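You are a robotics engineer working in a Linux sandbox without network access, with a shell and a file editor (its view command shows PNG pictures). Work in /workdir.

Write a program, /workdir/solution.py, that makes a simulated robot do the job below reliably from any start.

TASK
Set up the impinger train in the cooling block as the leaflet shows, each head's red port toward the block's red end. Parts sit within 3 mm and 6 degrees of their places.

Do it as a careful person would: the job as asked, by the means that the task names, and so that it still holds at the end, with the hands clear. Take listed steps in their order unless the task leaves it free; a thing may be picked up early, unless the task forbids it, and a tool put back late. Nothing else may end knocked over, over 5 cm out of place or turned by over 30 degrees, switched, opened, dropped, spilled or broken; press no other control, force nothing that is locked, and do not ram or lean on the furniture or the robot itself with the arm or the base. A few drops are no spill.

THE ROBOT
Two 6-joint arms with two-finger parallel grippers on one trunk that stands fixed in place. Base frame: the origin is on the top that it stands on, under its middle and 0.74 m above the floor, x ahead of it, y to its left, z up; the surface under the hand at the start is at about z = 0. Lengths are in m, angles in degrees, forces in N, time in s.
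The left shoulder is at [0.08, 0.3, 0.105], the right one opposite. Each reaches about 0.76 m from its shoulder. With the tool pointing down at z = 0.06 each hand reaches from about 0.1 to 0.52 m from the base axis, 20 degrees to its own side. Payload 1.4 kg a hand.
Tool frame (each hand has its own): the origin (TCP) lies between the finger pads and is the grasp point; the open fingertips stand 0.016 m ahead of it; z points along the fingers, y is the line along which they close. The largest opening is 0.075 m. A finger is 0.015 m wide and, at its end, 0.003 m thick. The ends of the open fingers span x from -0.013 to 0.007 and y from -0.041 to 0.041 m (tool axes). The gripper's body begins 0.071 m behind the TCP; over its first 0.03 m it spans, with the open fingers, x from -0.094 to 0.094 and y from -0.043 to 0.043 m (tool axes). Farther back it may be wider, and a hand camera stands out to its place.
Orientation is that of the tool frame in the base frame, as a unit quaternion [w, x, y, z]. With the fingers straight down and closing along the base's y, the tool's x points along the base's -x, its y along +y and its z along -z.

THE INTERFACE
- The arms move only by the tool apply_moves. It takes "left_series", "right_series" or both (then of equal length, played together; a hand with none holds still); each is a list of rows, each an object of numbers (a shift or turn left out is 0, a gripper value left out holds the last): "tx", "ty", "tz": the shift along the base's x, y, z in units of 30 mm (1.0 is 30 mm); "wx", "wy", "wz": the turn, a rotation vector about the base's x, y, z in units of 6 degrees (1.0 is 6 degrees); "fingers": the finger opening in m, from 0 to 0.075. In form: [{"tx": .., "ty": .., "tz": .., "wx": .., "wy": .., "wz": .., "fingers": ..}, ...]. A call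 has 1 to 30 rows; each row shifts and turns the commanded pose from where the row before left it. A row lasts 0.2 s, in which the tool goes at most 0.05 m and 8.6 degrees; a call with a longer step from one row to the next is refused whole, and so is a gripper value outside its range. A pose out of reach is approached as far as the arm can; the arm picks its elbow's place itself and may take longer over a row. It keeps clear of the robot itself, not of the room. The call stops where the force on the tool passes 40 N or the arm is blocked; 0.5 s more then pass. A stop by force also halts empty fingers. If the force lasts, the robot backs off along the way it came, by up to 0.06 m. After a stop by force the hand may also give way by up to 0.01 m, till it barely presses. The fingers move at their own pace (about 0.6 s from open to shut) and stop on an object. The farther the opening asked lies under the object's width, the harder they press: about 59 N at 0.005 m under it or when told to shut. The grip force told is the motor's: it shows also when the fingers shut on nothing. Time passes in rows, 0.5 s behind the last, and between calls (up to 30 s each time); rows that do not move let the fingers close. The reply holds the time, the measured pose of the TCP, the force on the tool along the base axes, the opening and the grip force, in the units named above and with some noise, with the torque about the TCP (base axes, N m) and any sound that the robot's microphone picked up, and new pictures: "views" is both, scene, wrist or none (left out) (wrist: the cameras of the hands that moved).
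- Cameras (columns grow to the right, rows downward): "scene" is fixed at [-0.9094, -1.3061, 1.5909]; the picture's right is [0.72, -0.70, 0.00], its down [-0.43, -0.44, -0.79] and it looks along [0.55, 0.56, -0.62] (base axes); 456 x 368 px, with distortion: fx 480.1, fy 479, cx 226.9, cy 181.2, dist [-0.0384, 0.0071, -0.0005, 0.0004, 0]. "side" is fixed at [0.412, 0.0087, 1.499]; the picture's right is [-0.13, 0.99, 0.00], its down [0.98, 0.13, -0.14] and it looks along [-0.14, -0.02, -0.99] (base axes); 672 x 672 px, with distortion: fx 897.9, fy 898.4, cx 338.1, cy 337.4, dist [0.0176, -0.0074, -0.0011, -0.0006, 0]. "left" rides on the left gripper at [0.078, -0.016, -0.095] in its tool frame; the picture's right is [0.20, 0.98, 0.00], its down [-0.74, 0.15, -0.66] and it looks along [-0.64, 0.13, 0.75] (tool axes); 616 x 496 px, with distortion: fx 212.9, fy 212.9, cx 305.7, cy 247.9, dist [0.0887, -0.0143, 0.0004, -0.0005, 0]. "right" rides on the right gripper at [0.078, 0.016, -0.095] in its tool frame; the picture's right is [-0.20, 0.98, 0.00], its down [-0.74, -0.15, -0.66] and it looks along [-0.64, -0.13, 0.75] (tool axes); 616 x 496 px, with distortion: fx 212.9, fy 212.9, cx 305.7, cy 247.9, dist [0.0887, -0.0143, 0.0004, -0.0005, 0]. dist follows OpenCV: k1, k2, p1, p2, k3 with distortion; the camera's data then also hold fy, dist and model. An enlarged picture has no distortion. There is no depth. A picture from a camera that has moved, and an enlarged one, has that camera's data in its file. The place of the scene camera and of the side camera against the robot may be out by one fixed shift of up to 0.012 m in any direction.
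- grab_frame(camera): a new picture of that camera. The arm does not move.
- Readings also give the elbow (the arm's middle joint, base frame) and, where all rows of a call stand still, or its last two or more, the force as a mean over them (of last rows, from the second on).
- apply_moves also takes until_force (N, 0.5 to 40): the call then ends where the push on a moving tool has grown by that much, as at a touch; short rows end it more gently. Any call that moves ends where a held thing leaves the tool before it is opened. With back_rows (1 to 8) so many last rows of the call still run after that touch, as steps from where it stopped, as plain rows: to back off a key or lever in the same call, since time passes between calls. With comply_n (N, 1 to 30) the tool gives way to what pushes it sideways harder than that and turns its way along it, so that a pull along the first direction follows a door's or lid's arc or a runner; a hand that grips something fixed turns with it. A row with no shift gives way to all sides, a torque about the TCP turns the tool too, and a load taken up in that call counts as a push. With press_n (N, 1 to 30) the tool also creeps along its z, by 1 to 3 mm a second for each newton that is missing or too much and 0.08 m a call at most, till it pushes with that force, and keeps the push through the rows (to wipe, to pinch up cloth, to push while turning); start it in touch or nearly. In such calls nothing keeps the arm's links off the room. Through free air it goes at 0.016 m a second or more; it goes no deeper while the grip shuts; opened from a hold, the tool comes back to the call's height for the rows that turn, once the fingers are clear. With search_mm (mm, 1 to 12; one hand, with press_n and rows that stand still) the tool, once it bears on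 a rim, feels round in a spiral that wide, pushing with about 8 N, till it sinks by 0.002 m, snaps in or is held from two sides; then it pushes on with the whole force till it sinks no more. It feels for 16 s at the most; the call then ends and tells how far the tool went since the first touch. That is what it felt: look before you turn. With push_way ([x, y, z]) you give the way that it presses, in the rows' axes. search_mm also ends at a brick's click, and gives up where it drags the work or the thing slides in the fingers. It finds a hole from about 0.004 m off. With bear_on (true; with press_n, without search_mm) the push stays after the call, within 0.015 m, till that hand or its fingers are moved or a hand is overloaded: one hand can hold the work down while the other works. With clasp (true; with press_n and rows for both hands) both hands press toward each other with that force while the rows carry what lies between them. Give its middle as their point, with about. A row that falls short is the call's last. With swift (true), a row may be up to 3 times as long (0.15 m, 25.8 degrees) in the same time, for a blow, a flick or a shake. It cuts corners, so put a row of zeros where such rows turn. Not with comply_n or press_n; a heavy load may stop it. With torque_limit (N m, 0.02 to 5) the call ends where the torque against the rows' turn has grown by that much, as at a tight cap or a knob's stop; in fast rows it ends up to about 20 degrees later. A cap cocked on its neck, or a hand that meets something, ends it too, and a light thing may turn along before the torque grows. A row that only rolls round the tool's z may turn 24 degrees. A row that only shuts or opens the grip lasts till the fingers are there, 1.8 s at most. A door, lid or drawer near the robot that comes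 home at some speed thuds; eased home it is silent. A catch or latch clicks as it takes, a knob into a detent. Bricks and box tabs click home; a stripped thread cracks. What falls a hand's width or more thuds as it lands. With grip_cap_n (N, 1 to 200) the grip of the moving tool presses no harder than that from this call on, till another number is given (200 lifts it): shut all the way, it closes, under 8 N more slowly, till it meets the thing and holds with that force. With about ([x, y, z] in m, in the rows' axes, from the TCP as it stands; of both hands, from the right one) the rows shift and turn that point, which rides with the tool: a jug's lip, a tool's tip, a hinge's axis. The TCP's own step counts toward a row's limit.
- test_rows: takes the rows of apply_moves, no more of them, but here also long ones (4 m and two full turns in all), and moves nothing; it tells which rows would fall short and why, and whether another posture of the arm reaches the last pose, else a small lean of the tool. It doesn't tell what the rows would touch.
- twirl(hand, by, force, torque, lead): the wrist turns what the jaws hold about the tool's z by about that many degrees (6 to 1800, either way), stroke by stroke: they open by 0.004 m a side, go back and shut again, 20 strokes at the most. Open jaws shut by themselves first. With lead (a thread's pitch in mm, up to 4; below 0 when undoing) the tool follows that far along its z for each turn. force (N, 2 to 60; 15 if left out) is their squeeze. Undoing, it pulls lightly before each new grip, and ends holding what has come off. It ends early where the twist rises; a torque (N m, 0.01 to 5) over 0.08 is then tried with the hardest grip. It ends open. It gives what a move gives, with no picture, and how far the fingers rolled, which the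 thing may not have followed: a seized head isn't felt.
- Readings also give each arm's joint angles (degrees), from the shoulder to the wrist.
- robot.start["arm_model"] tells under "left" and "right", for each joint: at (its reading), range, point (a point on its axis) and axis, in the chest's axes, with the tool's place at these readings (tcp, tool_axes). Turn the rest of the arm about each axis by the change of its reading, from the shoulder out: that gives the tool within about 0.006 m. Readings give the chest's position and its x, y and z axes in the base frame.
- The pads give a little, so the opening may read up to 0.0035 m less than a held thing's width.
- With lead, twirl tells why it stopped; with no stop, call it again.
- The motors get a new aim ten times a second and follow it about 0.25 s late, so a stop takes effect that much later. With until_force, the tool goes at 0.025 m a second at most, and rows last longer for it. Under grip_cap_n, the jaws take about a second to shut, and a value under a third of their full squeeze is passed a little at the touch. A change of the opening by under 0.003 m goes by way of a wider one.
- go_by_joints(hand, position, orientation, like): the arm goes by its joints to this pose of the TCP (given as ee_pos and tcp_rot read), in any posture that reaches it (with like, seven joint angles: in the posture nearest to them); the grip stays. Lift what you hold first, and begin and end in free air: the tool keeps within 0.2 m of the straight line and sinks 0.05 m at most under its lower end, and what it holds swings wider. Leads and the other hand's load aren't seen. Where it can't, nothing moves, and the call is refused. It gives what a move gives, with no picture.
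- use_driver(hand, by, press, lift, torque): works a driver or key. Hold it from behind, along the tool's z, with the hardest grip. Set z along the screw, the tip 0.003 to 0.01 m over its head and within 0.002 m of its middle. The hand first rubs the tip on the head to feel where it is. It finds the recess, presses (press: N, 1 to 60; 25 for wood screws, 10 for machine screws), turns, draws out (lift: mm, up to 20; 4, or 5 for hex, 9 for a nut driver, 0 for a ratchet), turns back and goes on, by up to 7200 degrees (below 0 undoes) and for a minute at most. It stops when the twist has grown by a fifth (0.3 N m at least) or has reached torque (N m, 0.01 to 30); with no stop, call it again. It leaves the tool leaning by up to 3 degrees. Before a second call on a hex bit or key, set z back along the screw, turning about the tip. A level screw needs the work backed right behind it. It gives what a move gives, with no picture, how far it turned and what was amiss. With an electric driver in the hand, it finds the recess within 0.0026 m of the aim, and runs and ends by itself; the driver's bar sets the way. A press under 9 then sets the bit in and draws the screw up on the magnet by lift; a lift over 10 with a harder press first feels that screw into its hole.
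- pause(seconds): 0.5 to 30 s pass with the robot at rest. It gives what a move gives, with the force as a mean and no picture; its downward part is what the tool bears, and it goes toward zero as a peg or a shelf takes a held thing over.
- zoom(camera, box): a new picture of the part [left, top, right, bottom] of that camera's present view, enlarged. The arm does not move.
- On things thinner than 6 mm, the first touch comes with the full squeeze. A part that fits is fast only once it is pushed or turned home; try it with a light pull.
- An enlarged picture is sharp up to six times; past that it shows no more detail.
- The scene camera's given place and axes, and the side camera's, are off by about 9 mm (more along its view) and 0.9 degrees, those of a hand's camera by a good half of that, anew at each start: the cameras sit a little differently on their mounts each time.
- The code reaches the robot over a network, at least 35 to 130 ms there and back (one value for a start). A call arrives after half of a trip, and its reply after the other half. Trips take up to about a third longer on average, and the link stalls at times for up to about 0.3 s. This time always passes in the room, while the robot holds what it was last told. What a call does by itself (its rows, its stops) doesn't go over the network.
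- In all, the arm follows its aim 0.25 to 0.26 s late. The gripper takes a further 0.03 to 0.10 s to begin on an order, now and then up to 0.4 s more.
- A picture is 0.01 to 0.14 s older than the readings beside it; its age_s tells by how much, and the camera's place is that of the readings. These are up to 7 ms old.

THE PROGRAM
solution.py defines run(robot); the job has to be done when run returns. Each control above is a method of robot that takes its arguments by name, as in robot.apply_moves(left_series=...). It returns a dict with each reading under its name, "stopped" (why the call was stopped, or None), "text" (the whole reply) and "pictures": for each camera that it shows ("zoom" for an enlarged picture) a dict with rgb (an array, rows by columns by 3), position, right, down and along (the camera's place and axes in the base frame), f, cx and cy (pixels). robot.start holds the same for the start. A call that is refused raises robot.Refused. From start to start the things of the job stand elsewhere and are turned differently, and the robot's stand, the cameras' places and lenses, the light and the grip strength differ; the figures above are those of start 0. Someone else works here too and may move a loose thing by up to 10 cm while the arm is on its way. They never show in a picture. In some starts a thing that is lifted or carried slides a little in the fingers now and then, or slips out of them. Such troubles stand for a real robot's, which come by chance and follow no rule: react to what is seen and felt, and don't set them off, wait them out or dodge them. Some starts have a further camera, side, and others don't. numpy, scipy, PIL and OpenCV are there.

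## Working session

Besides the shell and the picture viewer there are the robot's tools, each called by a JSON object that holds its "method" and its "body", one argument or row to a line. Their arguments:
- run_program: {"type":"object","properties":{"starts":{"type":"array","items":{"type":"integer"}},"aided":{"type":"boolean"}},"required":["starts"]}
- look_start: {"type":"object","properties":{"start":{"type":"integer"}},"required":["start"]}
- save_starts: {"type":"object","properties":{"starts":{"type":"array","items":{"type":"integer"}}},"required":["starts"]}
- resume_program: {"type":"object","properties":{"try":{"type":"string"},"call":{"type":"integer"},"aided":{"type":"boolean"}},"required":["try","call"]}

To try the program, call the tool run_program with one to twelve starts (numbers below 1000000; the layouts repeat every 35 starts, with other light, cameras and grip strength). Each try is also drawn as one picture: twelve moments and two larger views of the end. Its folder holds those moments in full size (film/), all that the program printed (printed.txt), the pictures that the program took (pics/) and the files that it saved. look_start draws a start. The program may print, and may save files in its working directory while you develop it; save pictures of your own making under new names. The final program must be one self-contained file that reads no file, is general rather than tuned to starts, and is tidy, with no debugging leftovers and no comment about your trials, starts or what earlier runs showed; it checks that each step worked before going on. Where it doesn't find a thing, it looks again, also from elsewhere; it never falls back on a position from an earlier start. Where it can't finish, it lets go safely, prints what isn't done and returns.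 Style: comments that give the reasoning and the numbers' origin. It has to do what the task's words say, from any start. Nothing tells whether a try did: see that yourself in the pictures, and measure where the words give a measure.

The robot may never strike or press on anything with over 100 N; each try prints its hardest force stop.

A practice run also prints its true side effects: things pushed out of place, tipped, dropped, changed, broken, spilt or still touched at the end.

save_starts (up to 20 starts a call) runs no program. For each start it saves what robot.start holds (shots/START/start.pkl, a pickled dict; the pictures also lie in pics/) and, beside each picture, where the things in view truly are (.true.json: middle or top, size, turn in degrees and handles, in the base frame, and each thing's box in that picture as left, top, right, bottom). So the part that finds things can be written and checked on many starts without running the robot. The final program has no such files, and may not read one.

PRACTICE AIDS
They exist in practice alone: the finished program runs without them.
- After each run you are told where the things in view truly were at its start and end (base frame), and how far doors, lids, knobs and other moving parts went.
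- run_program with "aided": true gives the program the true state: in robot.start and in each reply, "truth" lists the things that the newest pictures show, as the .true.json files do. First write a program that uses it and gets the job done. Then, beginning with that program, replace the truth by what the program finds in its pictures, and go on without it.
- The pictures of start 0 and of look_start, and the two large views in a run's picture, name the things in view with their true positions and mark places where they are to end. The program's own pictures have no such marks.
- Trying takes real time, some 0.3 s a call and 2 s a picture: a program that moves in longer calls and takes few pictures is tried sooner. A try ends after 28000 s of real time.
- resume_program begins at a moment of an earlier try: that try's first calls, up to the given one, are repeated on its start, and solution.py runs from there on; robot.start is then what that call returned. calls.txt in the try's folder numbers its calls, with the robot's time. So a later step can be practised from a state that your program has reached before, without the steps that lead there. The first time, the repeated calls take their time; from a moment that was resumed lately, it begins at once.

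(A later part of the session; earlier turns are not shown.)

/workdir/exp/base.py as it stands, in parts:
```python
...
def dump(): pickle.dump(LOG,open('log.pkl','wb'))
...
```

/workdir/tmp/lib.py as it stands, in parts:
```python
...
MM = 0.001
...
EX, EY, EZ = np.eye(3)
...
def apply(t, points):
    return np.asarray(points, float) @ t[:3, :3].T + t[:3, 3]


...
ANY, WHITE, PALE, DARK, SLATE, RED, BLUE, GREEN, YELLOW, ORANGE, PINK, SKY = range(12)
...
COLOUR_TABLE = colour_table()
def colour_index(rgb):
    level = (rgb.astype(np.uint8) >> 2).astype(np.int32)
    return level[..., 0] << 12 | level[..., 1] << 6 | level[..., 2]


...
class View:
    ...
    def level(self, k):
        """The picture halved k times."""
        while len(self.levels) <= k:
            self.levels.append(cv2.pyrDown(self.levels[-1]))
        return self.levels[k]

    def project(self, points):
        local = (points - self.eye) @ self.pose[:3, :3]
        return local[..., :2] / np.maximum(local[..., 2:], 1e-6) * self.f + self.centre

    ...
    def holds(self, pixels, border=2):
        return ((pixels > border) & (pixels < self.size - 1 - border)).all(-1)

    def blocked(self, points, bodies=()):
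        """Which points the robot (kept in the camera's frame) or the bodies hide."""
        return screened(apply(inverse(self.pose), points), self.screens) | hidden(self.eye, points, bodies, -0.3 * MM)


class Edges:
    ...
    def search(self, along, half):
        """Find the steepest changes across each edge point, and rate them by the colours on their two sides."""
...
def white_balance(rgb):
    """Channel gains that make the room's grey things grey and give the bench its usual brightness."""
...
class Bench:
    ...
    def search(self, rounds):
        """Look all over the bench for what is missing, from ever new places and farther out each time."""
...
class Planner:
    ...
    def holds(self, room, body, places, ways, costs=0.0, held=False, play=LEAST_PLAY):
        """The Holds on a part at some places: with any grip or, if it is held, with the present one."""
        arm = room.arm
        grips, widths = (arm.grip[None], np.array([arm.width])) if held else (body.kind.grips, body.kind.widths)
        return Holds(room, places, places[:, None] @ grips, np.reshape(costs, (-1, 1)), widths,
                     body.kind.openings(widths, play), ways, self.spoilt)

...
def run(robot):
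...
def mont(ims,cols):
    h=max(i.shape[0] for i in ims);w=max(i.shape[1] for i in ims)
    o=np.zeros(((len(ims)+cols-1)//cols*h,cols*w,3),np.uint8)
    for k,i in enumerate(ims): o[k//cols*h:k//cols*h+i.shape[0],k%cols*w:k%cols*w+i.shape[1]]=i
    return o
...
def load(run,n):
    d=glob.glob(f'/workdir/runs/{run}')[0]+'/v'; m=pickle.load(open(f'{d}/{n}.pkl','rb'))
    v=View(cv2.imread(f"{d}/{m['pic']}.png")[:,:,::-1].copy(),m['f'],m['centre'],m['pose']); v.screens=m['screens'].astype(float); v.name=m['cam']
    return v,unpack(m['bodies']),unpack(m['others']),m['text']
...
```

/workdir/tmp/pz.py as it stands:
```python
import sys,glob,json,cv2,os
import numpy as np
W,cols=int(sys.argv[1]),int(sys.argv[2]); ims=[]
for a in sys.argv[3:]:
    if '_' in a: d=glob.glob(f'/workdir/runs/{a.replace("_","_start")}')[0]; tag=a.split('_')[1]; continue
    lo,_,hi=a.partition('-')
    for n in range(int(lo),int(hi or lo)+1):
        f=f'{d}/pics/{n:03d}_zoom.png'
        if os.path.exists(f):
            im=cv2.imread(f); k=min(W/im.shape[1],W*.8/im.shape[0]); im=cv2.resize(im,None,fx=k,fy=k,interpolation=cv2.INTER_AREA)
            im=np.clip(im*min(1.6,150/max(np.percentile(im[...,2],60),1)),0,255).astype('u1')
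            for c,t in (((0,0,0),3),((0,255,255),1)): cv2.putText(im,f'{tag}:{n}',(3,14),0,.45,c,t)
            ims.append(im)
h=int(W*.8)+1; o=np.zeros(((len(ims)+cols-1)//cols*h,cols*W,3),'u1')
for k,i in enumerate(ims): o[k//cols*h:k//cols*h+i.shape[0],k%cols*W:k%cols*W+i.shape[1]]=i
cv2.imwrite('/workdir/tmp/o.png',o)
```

```bash
cd /workdir; python3 - <<'EOF'
s=open('tmp/pz.py').read()
s=s.replace("tag=a.split('_')[1]; continue","tag=a.split('_')[1]; M=dict(zip([int(l.split()[0]) for l in open(d+'/calls.txt') if 'zoom' in l],sorted(int(os.path.basename(f).split('_')[0]) for f in glob.glob(d+'/pics/*zoom.png')))); continue")
s=s.replace("{n:03d}_zoom","{M.get(n,-1):03d}_zoom")
open('tmp/pz.py','w').write(s)
EOF
python3 tmp/pz.py 250 6 025_70 607 609 647-649 651 663 664 667 668 693 695 696 698 700 725 784 785 787 790 792 796 797 799 824 826 830 834 836 877 880 882 896 897 901 904 906 907 911 938 940 941 944 972 981 1020 1021 1024 1026 1027 1033 1035
```

```text
(no output)
```

View /workdir/tmp/o.png

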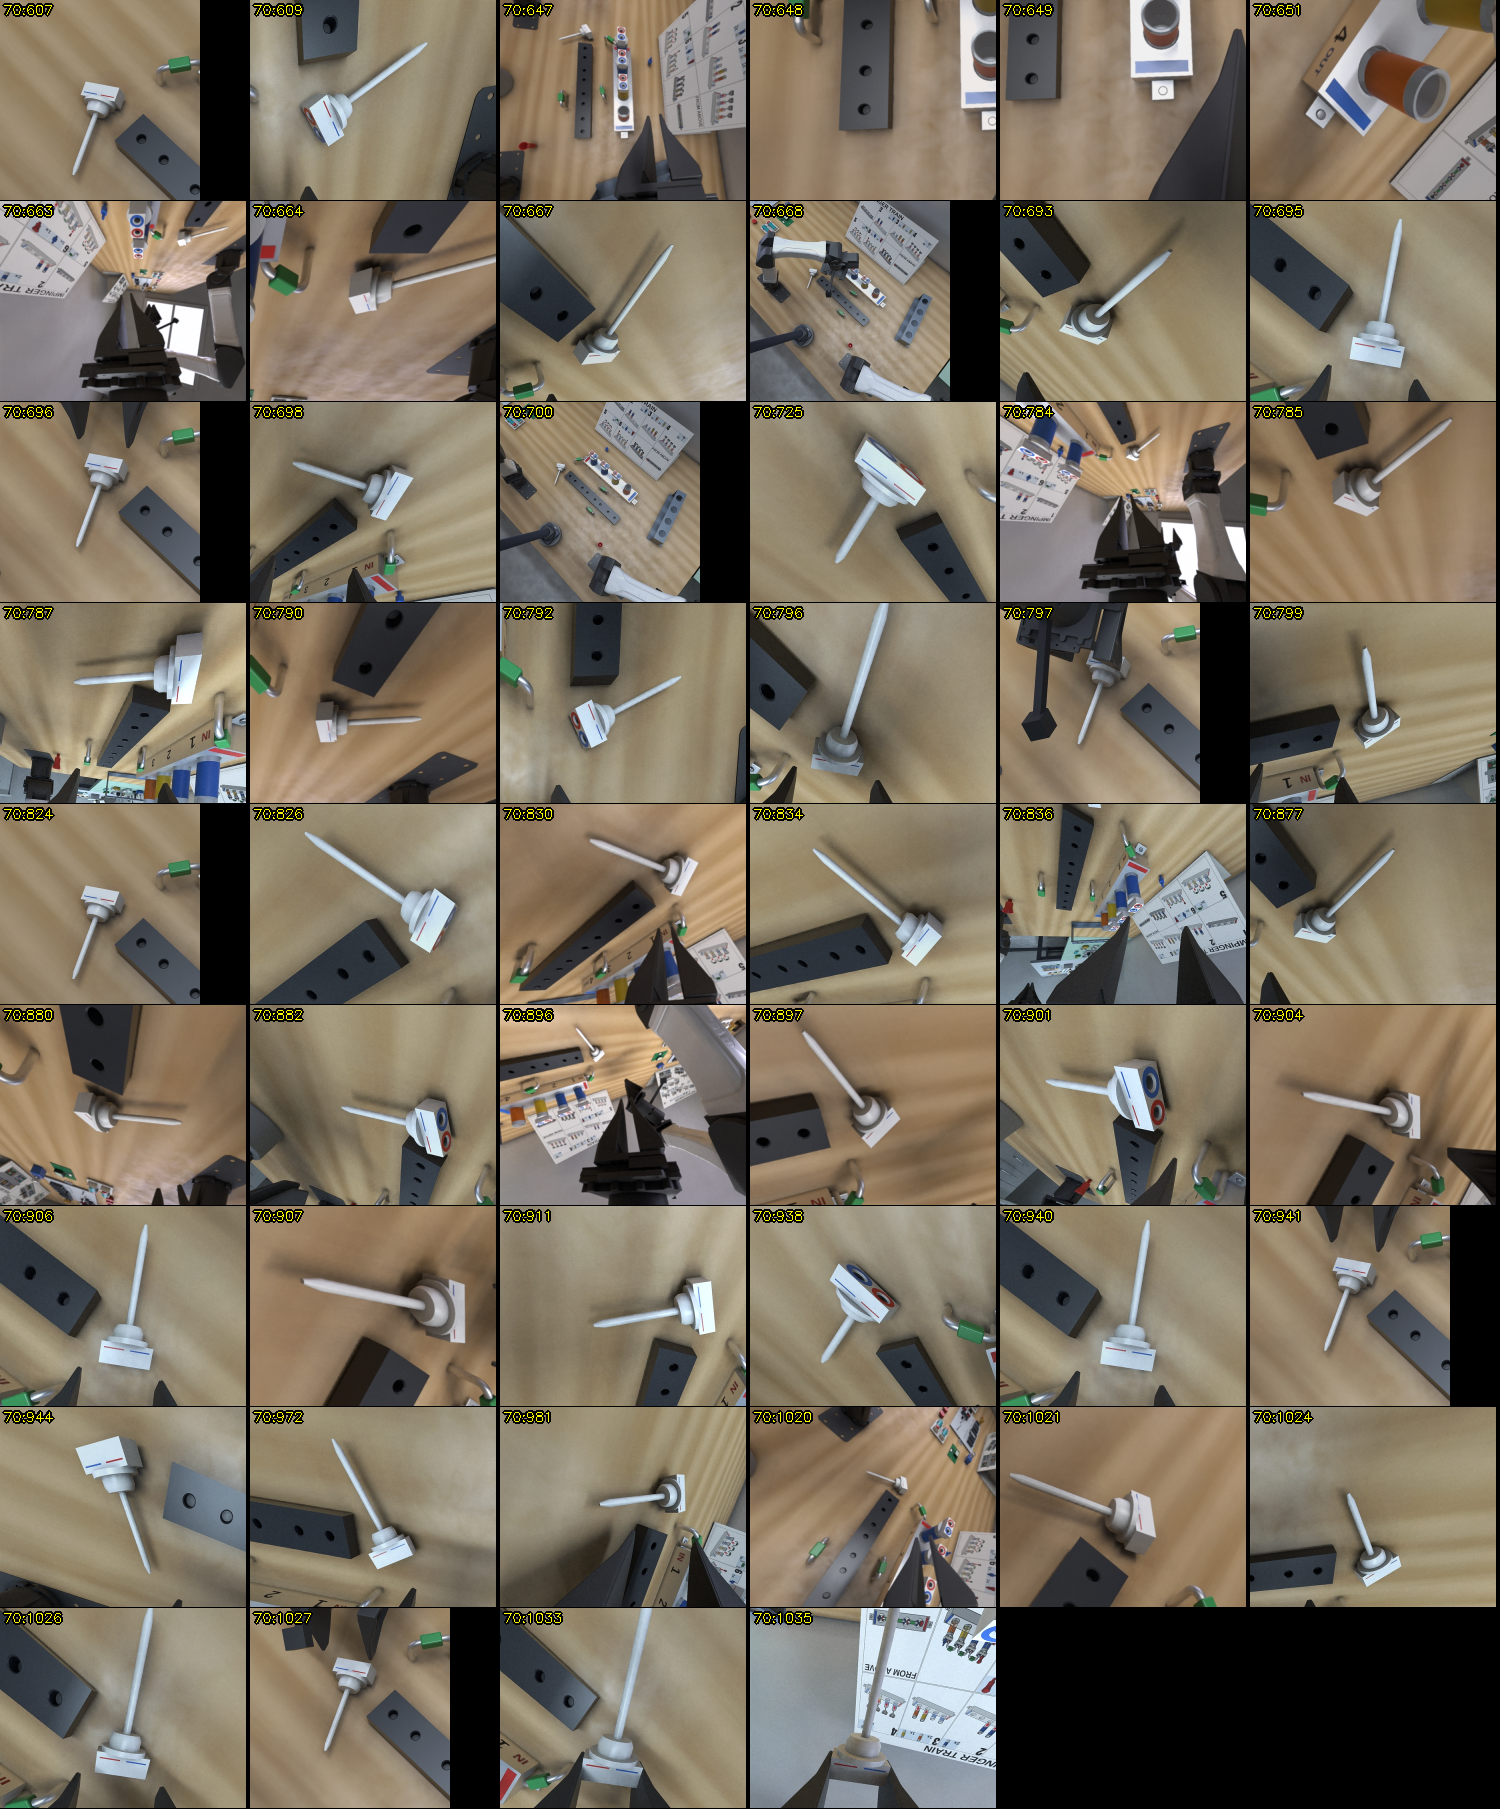

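{"method": "save_starts", "body": {
  "starts": [70,81]
}}

```text
shots/70: start.pkl, pics/000_scene.true.json, pics/000_right.true.json, pics/000_left.true.json, pics/000_side.true.json
shots/81: start.pkl, pics/000_scene.true.json, pics/000_right.true.json, pics/000_left.true.json, pics/000_side.true.json
```

```bash
cd /workdir; python3 tmp/pz.py 250 6 025_70 5-8 18-22 32-35 326-400
```

```text
(no output)
```

View /workdir/tmp/o.png

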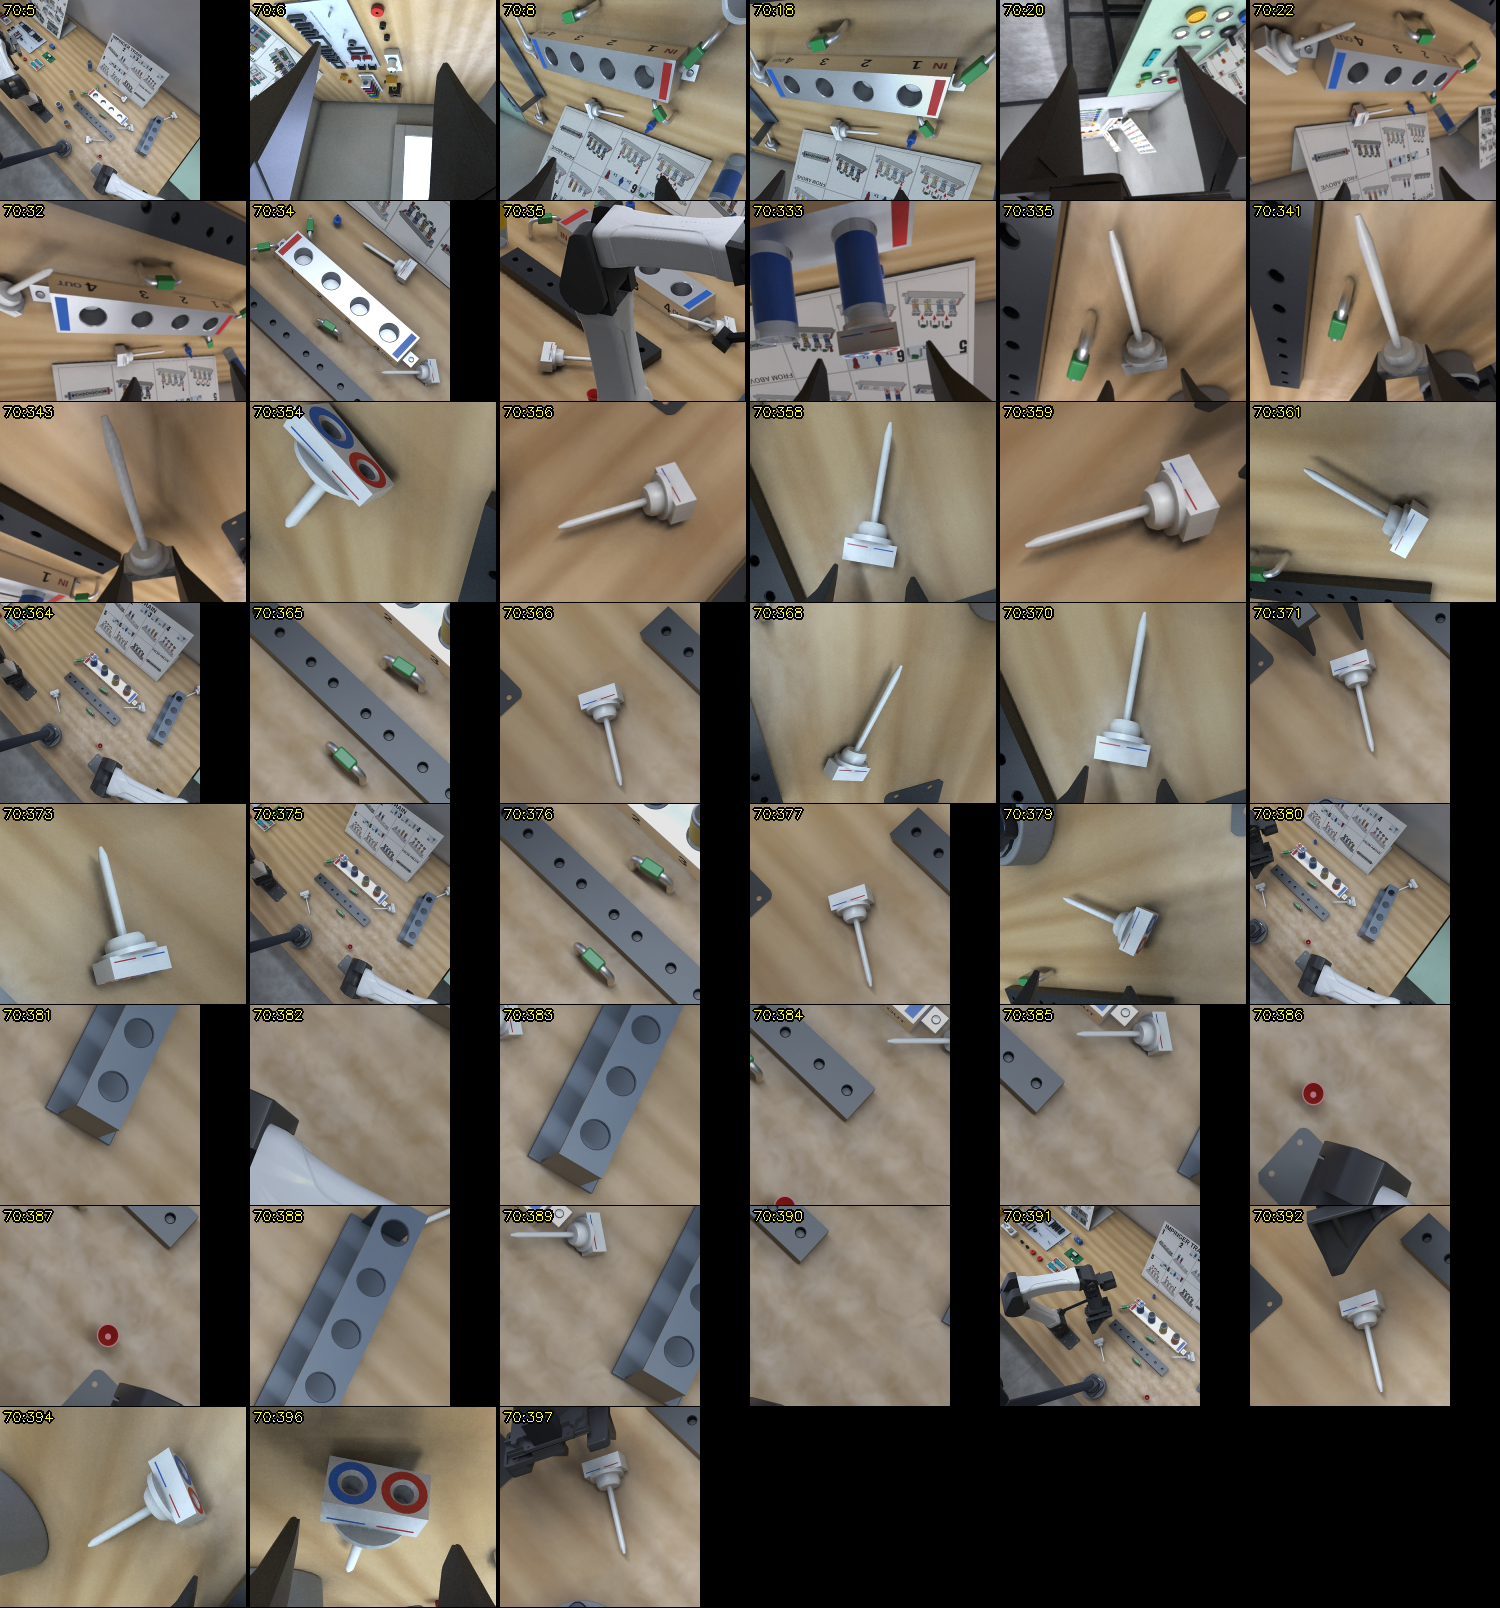

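```bash
cd /workdir/tmp; cat > rp.py <<'EOF'
from lib import *
def pics(run):
    d=glob.glob(f'/workdir/runs/{run.replace("_","_start")}')[0]
    return dict(zip([int(l.split()[0]) for l in open(d+'/calls.txt') if 'zoom' in l],sorted(glob.glob(d+'/pics/*zoom.png'),key=lambda f:int(os.path.basename(f).split('_')[0]))))
def pic(f):
    p=json.load(open(f[:-3]+'json')); p['rgb']=cv2.imread(f)[:,:,::-1].copy(); return p
EOF
cat > t40.py <<'EOF'
from rp import *
P=pics('025_70'); ims=[]
for cam,calls in (('left',[358,373,609,695]),('right',[356,359,830,904]),('side',[366,607,34,364])):
    first=cv2.imread(f'/workdir/runs/025_start70/pics/000_{cam}.png')[:,:,::-1].copy(); g=white_balance(first); print(cam,g)
    ims.append(cv2.resize(cv2.transform(first,np.diag(g)),(300,240)))
    for c in calls:
        im=cv2.transform(pic(P[c])['rgb'],np.diag(g)); ims.append(cv2.resize(im,(300,240)))
    ims.append(cv2.resize(first,(300,240)))
    for c in calls:
        im=cv2.transform(pic(P[c])['rgb'],np.diag(g)); ix=colour_index(im)
        ims.append(cv2.resize((np.dstack([COLOUR_TABLE[WHITE][ix],COLOUR_TABLE[WHITE][ix],COLOUR_TABLE[PALE][ix]])*255).astype('u1'),(300,240)))
cv2.imwrite('o.png',mont(ims,5)[:,:,::-1])
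EOF
python3 t40.py
```

```text
left [0.79 0.84 1.02]
right [1.01 0.99 1.  ]
side [0.95 0.93 0.9 ]
```

View /workdir/tmp/o.png

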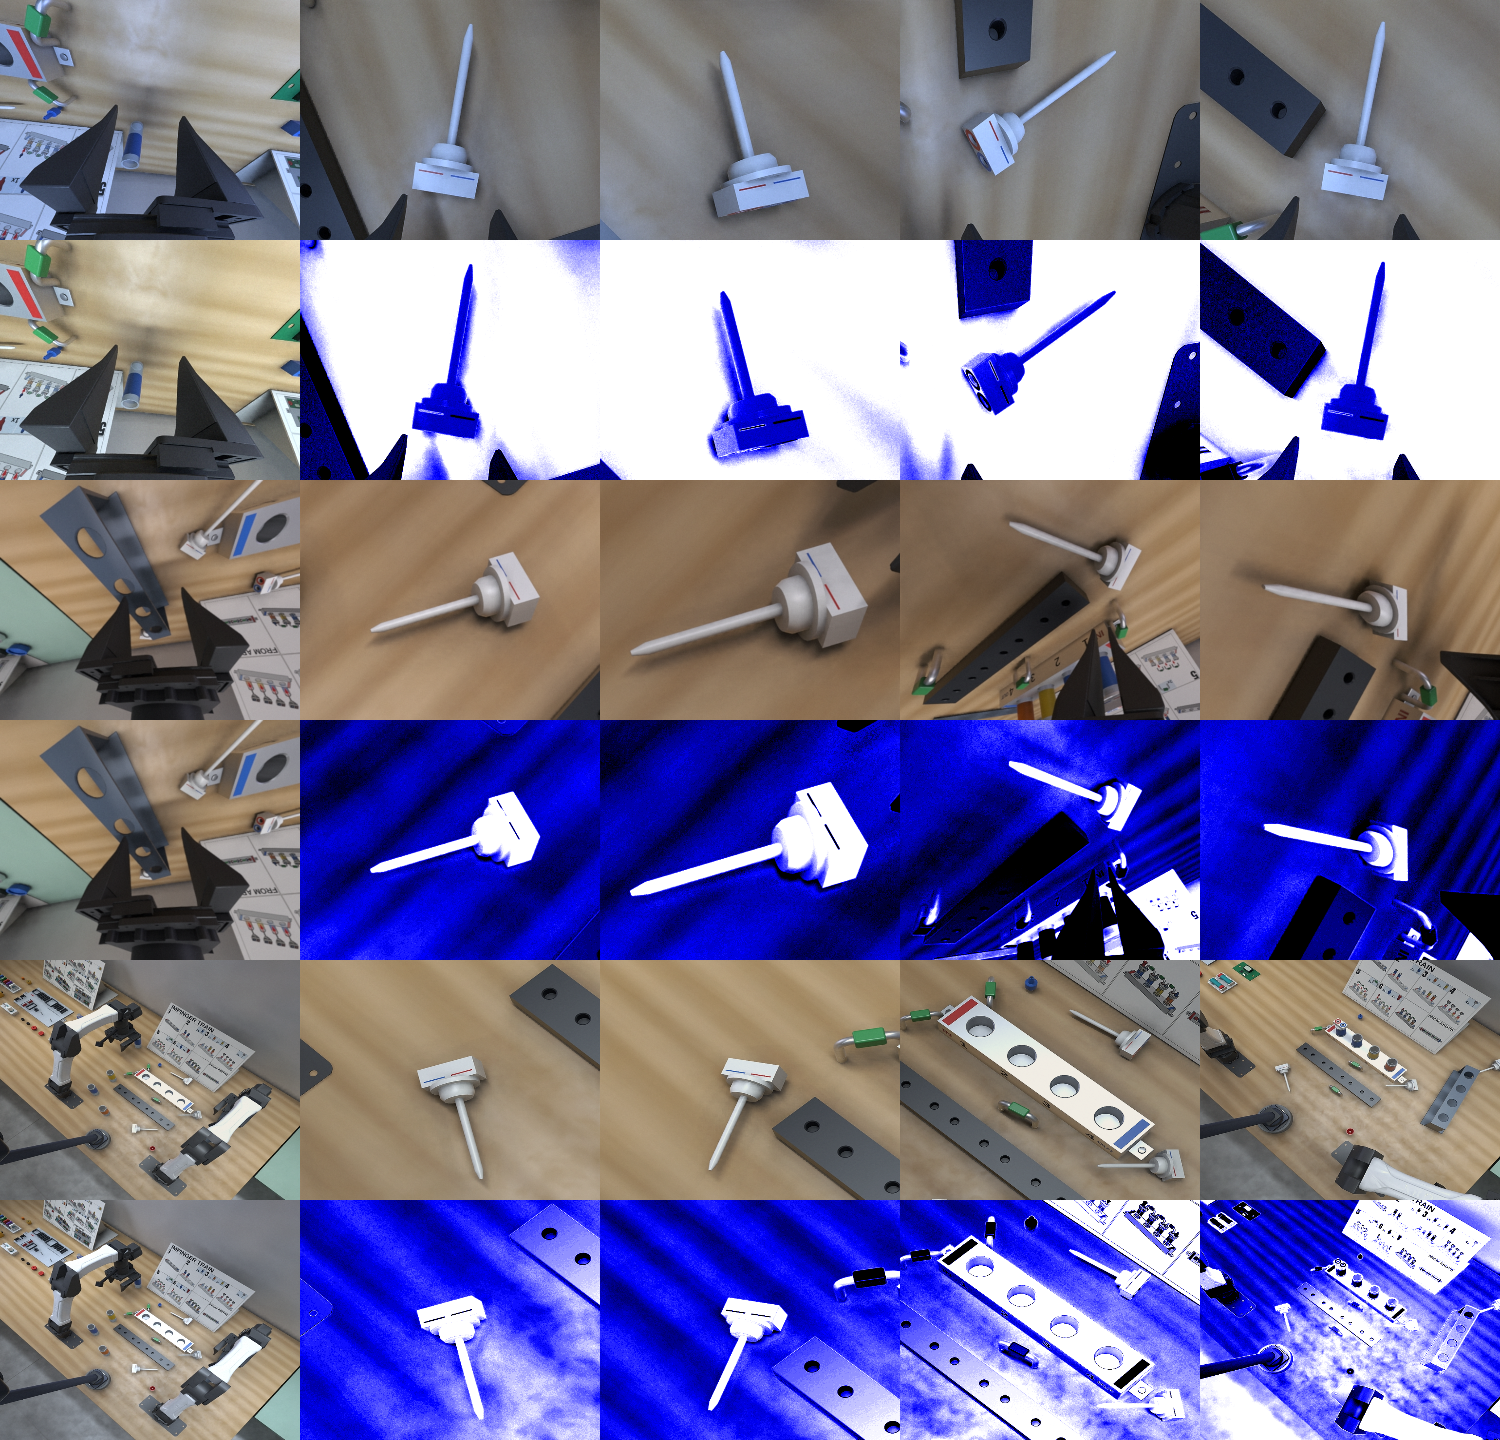

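```bash
cd /workdir/tmp; cat > t41.py <<'EOF'
from rp import *
import re
def firsts():
    F={}
    for f in glob.glob('/workdir/runs/*/pics/000_*.png')+glob.glob('/workdir/shots/*/pics/000_*.png'):
        m=re.search(r'(?:start|shots/)(\d+)/pics/000_(\w+).png',f)
        if m and m[2] in('left','right','side','scene'): F[int(m[1]),m[2]]=f
    return dict(sorted(F.items()))
if __name__=='__main__':
    F=firsts(); print(len(F),len({k[0] for k in F}))
    G={k:white_balance(cv2.imread(f)[:,:,::-1].copy()) for k,f in F.items()}
    for cam in ('left','right','side','scene'):
        ks=[k for k in G if k[1]==cam]; g=np.array([G[k] for k in ks])
        w=np.log(g[:,2]/g[:,0]); t=np.log(g[:,1]**2/g[:,0]/g[:,2])/2
        print(cam,len(ks),'warm',np.percentile(w,[0,5,25,50,75,95,100]),'tint',np.percentile(t,[0,5,50,95,100]),'gain',np.percentile(g[:,1],[0,5,50,95,100]),[(ks[i][0],round(w[i],2)) for i in np.argsort(-w)[:5]])
EOF
python3 t41.py
```

```text
256 64
left 64 warm [-0.09 -0.04 -0.01  0.03  0.08  0.18  0.35] tint [-0.06 -0.03 -0.01  0.03  0.03] gain [0.81 0.83 1.01 1.36 1.49] [(65, np.float64(0.35)), (70, np.float64(0.26)), (10, np.float64(0.22)), (63, np.float64(0.18)), (31, np.float64(0.18))]
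right 64 warm [-0.07 -0.06 -0.    0.04  0.08  0.12  0.17] tint [-0.11 -0.09 -0.02  0.    0.02] gain [0.78 0.89 1.05 1.34 1.5 ] [(11, np.float64(0.17)), (63, np.float64(0.16)), (37, np.float64(0.13)), (36, np.float64(0.12)), (31, np.float64(0.12))]
side 64 warm [-0.11 -0.04  0.02  0.05  0.07  0.18  0.22] tint [-0.06 -0.04 -0.01  0.01  0.03] gain [0.87 0.91 1.08 1.38 1.49] [(63, np.float64(0.22)), (8, np.float64(0.21)), (35, np.float64(0.2)), (18, np.float64(0.19)), (11, np.float64(0.17))]
scene 64 warm [-0.12 -0.06  0.    0.04  0.08  0.14  0.18] tint [-0.05 -0.03 -0.01  0.01  0.02] gain [0.78 0.91 1.11 1.36 1.65] [(51, np.float64(0.18)), (63, np.float64(0.15)), (31, np.float64(0.15)), (74, np.float64(0.14)), (52, np.float64(0.13))]
```

{"method": "save_starts", "body": {
  "starts": [1000,1001,1002,1003,1004,1005,1006,1007,1008,1009,1010,1011,1012,1013,1014,1015,1016,1017,1018,1019]
}}

```text
shots/1000: start.pkl, pics/000_scene.true.json, pics/000_right.true.json, pics/000_left.true.json, pics/000_side.true.json
shots/1001: start.pkl, pics/000_scene.true.json, pics/000_right.true.json, pics/000_left.true.json, pics/000_side.true.json
shots/1002: start.pkl, pics/000_scene.true.json, pics/000_right.true.json, pics/000_left.true.json, pics/000_side.true.json
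shots/1003: start.pkl, pics/000_scene.true.json, pics/000_right.true.json, pics/000_left.true.json, pics/000_side.true.json
shots/1004: start.pkl, pics/000_scene.true.json, pics/000_right.true.json, pics/000_left.true.json, pics/000_side.true.json
shots/1005: start.pkl, pics/000_scene.true.json, pics/000_right.true.json, pics/000_left.true.json, pics/000_side.true.json
shots/1006: start.pkl, pics/000_scene.true.json, pics/000_right.true.json, pics/000_left.true.json, pics/000_side.true.json
shots/1007: start.pkl, pics/000_scene.true.json, pics/000_right.true.json, pics/000_left.true.json, pics/000_side.true.json
shots/1008: start.pkl, pics/000_scene.true.json, pics/000_right.true.json, pics/000_left.true.json, pics/000_side.true.json
shots/1009: start.pkl, pics/000_scene.true.json, pics/000_right.true.json, pics/000_left.true.json, pics/000_side.true.json
shots/1010: start.pkl, pics/000_scene.true.json, pics/000_right.true.json, pics/000_left.true.json, pics/000_side.true.json
shots/1011: start.pkl, pics/000_scene.true.json, pics/000_right.true.json, pics/000_left.true.json, pics/000_side.true.json
shots/1012: start.pkl, pics/000_scene.true.json, pics/000_right.true.json, pics/000_left.true.json, pics/000_side.true.json
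shots/1013: start.pkl, pics/000_scene.true.json, pics/000_right.true.json, pics/000_left.true.json, pics/000_side.true.json
shots/1014: start.pkl, pics/000_scene.true.json, pics/000_right.true.json, pics/000_left.true.json, pics/000_side.true.json
shots/1015: start.pkl, pics/000_scene.true.json, pics/000_right.true.json, pics/000_left.true.json, pics/000_side.true.json
shots/1016: start.pkl, pics/000_scene.true.json, pics/000_right.true.json, pics/000_left.true.json, pics/000_side.true.json
shots/1017: start.pkl, pics/000_scene.true.json, pics/000_right.true.json, pics/000_left.true.json, pics/000_side.true.json
shots/1018: start.pkl, pics/000_scene.true.json, pics/000_right.true.json, pics/000_left.true.json, pics/000_side.true.json
shots/1019: start.pkl, pics/000_scene.true.json, pics/000_right.true.json, pics/000_left.true.json, pics/000_side.true.json
```

```bash
cd /workdir/tmp; cat > t42.py <<'EOF'
from t41 import *
F=firsts(); T={}
runs={}
for d in sorted(glob.glob('/workdir/runs/*_start*/v')):
    n=int(re.search(r'runs/(\d+)',d)[1]); s=int(re.search(r'start(\d+)',d)[1])
    if n>=15 and len(glob.glob(d+'/*.pkl'))>120 and len(open(d+'/../note.txt').readline().split('mount'))>1: runs[s]=d
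for s,d in runs.items():
    acc={}
    for f in glob.glob(d+'/*.pkl'):
        m=pickle.load(open(f,'rb'))
        if not any(k=='head' for k,_ in m['bodies'][:1]): continue
        mm=re.search(r'(\d\.\d\d)$',m['text'])
        if not mm or float(mm[1])<.6 or m['text'].startswith('load') or len(acc.get(m['cam'],[]))>7: continue
        v,b,o,_=load(d.split('/')[-2],int(os.path.basename(f)[:-4])); h=b[0]
        pts=apply(h.pose,np.outer(np.arange(-95,-40,4)*MM,EZ)); k=v.holds(v.project(pts),4)&~v.blocked(pts,o)
        if k.sum()<5: continue
        uv=np.round(v.project(pts[k])).astype(int); c=np.median(v.level(0)[uv[:,1],uv[:,0]],0)
        if c.max()<250: acc.setdefault(m['cam'],[]).append(c)
    for cam,c in acc.items():
        g=white_balance(cv2.imread(F[s,cam])[:,:,::-1].copy()); c=np.array(c)/g
        T[s,cam]=np.median(c/c.mean(1,keepdims=True),0)*np.median(c.mean(1)),len(c)
pickle.dump(T,open('headwhite.pkl','wb')); print(len(T),len(runs))
EOF
OPENBLAS_NUM_THREADS=1 python3 t42.py
cat > t43.py <<'EOF'
from t41 import *
F=firsts(); T=pickle.load(open('headwhite.pkl','rb'))
def wt(c): c=np.asarray(c,float); return np.stack([np.log(c[...,0]/c[...,2]),np.log(c[...,1]**2/c[...,0]/c[...,2])/2],-1)
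def evaluate(fn):
    for cam in ('left','right','side','scene'):
        ks=[k for k in T if k[1]==cam]
        if not ks: continue
        r=np.array([wt(T[k][0]*fn(cv2.imread(F[k])[:,:,::-1].copy())) for k in ks])
        print(cam,len(ks),'warm',np.percentile(r[:,0],[0,10,50,90,100]),'sd %.3f'%r[:,0].std(),'tint',np.percentile(r[:,1],[0,50,100]),'sd %.3f'%r[:,1].std(),[(ks[i][0],round(float(r[i,0]),2)) for i in np.argsort(-abs(r[:,0]))[:4]])
if __name__=='__main__':
    print('raw'); evaluate(lambda im:np.ones(3)); print('now'); evaluate(white_balance)
    ims=[]
    for k in [(65,'left'),(70,'left'),(10,'left'),(63,'left'),(63,'side'),(8,'side'),(11,'right'),(0,'right')]:
        im=cv2.imread(F[k])[:,:,::-1].copy(); p=cv2.pyrDown(im).reshape(-1,3).astype(float); p=p[(p.max(1)<245)&(p.min(1)>25)]
        H=np.histogram2d(*wt(p).T[::-1],bins=[60,100],range=[[-.3,.3],[-.4,.8]])[0]; H=cv2.resize(np.clip(np.sqrt(H)*8,0,255).astype('u1'),(300,240),interpolation=0); H=np.dstack([H]*3)
        for c,col in [(1/white_balance(im),(255,0,0)),(np.ones(3),(0,0,255))]+([(T[k][0],(0,255,0))] if k in T else []):
            a=wt(c); cv2.circle(H,(int((a[0]+.4)/1.2*300),int((a[1]+.3)/.6*240)),4,col,1)
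        ims+=[cv2.resize(im,(300,240)),H]
    cv2.imwrite('o.png',mont(ims,4)[:,:,::-1])
EOF
python3 t43.py
```

```text
0 0
raw
now
```

View /workdir/tmp/o.png

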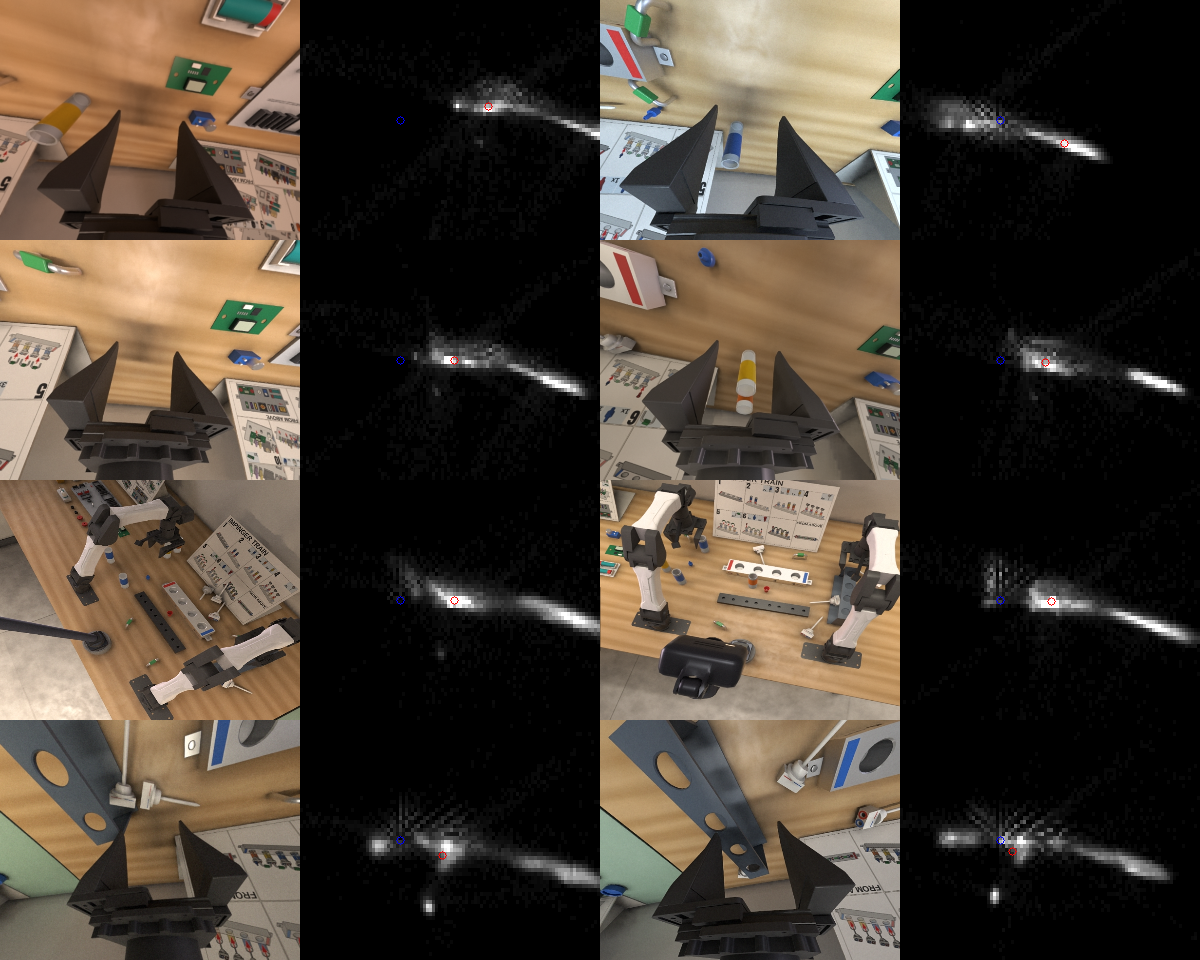

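```bash
cd /workdir; ls; cat src/45_search.py | head -120; cmp solution.py tmp/solution_025.py && echo same
```

```text
build.sh
exp
final.sh
mk.sh
nc.sh
nt.sh
pics
res.sh
runs
shots
solution.py
src
start0
tmp


# ---------------------------------------------------------------------------
# Searching a picture for a thing
# ---------------------------------------------------------------------------

def white_balance(rgb):
    """Channel gains that make the room's grey things grey and give the bench its usual brightness."""
    pixels = cv2.pyrDown(rgb).reshape(-1, 3).astype(float)
    pixels = pixels[(pixels.max(1) < 245) & (pixels.min(1) > 25)]
    gains = np.ones(3)
    for limit in (0.3, 0.22, 0.15):  # as the cast goes, ever less saturation counts as grey
        even = pixels * gains
        grey = pixels[np.ptp(even, axis=1) < limit * even.max(1)]
        if len(grey) > 50:
            gains = grey.mean() / grey.mean(0)
    even = pixels * gains
    bench = even[even[:, 0] > 1.4 * even[:, 2], 0]  # the bench is brown; the colour table suits a red of 160 on it
    return gains * (np.clip(160 / np.median(bench), 0.8, 1.8) if len(bench) > 50 else 1)


def grid(size, step=1):
    return np.stack(np.meshgrid(np.arange(0, size[0], step), np.arange(0, size[1], step)), -1)


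def at_height(view, rays, z):
    """Where a view's rays come down to a height."""
    return view.eye + rays * ((z - view.eye[2]) / np.minimum(rays[..., 2], -0.05))[..., None]


class Clues:
    """A picture shrunk to two pixels a search step: its colours, its edges' directions, what known things cover."""
    HEIGHTS = np.array([3, 11, 18, 28, 38, 55, 75, 94, 103, 130]) * MM

    def __init__(self, view, spot, step, known):
        shrink = min(1.0, 2 / (step * view.scale(spot)))
        image = cv2.resize(view.level(0), None, fx=shrink, fy=shrink, interpolation=cv2.INTER_AREA)
        self.view = View(image, view.f * shrink, (view.centre + 0.5) * shrink - 0.5, view.pose)
        self.colours, self.whiteness, self.scale = colour_index(image), image.min(-1), self.view.scale(spot)
        shades = image.astype(np.float32)
        shades = 2 * shades - shades.mean(-1, keepdims=True)
        dx, dy = cv2.Sobel(shades, -1, 1, 0) / 8, cv2.Sobel(shades, -1, 0, 1) / 8
        xx, xy, yy = (dx * dx).mean(-1), (dx * dy).mean(-1), (dy * dy).mean(-1)
        # With doubled angles, an edge counts for a line along it and against one across it.
        self.grain = [cv2.GaussianBlur(part / (xx + yy + 4 ** 2), (0, 0), 0.8) for part in (yy - xx, -2 * xy)]
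        # Below this height a pixel's line of sight is behind something known.
        rays = self.view.rays(grid(self.view.size, 2) + 0.5)
        cover, still = np.zeros(rays.shape[:2], np.float32), np.ones(rays.shape[:2], bool)
        for z in self.HEIGHTS:
            still[still] = view.blocked(at_height(view, rays[still], z), known)
            cover[still] = z
        self.cover = np.repeat(np.repeat(cover, 2, 0), 2, 1)[:image.shape[0], :image.shape[1]].copy()
        self.cover[[0, -1]] = self.cover[:, [0, -1]] = 1

    def suits(self, colour):
        return COLOUR_TABLE[colour][self.colours]

    def patches(self, colour, widest):
        """Like suits(); but much in the room is white, so white counts only where it is no wider than that."""
        if colour != WHITE or widest > 0.2:
            return self.suits(colour)
        width = int(widest * self.scale) // 2 * 2 + 3
        stands_out = cv2.morphologyEx(self.whiteness, cv2.MORPH_TOPHAT, np.ones((width, width)))
        return self.suits(colour) * ramp(stands_out, 6.0, 30)

    def lookup(self, local):
        """Flat pixel numbers of points given in the camera's frame."""
        zoom = np.float32(self.view.f) / np.maximum(local[..., 2], 1e-3)
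        column, row = (np.clip(local[..., k] * zoom + np.float32(self.view.centre[k] + 0.5), 0,
                               self.view.size[k] - 1).astype(np.int32) for k in (0, 1))
        return row * int(self.view.size[0]) + column


def guesses(kind, view, spot, span, floors, known, count):
    """The likeliest distinct poses of a thing that rests within a span of the spot, on one of the floors.

    Every pixel of its colour is tried as the place of each of its first two
    dabs, in every resting pose. The other dabs weed these out; edges rank the rest.
    """
    clues = Clues(view, spot, kind.fine, known)
    shape, turn = kind.shape, kind.rests[:, :3, :3]
    eyes = (view.eye - spot) @ turn + shape.middle
    to_camera = np.swapaxes(turn, 1, 2) @ view.pose[:3, :3]

    def laid(points):
        heights = np.einsum("rkj,rj->rk", points, turn[:, 2]) + kind.rests[:, 2, 3:]
        return (points @ to_camera).astype(np.float32), heights.astype(np.float32)

    dabs, colours, _ = shape.painted(eyes)
    all_round = np.flatnonzero(norm(shape.paint[:, 3:6]) == 0)
    dabs, dab_heights = laid(dabs)
    suits = {colour: cv2.dilate(clues.suits(colour), np.ones((3, 3))).ravel() for colour in set(colours[all_round])}
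    points, tangents, _, _, facing = shape.contour(eyes, 3)
    # Up to 72 visible edge points of each resting pose; the golden ratio spreads any first few of them all over it.
    chosen = np.argsort(-1.0 * facing - np.arange(facing.shape[1]) * 0.618 % 1, axis=1)[:, :72, None]
    (points, heights), (tangents, _) = (laid(np.take_along_axis(a, chosen, 1)) for a in (points, tangents))
    cover, (straight, slanted) = clues.cover.ravel(), (part.ravel() for part in clues.grain)

    def ranked(rays, below, anchor, floor):
        ray, rest = np.nonzero(dab_heights[:, anchor] + floor + 3 * MM > below[:, None])
        far = (dab_heights[rest, anchor] + floor - view.eye[2]) / rays[ray, 2]
        origin = (rays @ view.pose[:3, :3])[ray].astype(np.float32) * far[:, None].astype(np.float32)
        origin -= dabs[rest, anchor]
        score = np.zeros(len(rest), np.float32)
        for k in all_round[all_round != anchor]:
            pixel = clues.lookup(origin + dabs[rest, k])
            unseen = cover[pixel] > dab_heights[rest, k] + floor
            score -= np.where(unseen, 1.2 / len(all_round), 1 - suits[colours[k]][pixel])
            keep = score > -max(0.95, 0.25 * len(all_round))
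            origin, rest, score = origin[keep], rest[keep], score[keep]
        # Only the best share of the poses goes on to the next batch of edge points.
        for stage, share in ((slice(0, 12), 5), (slice(12, 32), 4), (slice(32, 72), 8)):
            local, along = origin[:, None] + points[rest, stage], tangents[rest, stage]
            pixel = clues.lookup(local)
            du, dv = (along[..., k] * local[..., 2] - along[..., 2] * local[..., k] for k in (0, 1))
            match = straight[pixel] * (du * du - dv * dv) + slanted[pixel] * 2 * du * dv
            match /= du * du + dv * dv + 1e-9
            score += np.where(cover[pixel] > heights[rest, stage] + floor + 3 * MM, 0.15, match).sum(1)
            keep = np.argsort(-score)[:max(200, len(score) // share)]
            origin, rest, score = origin[keep], rest[keep], score[keep]
same
```

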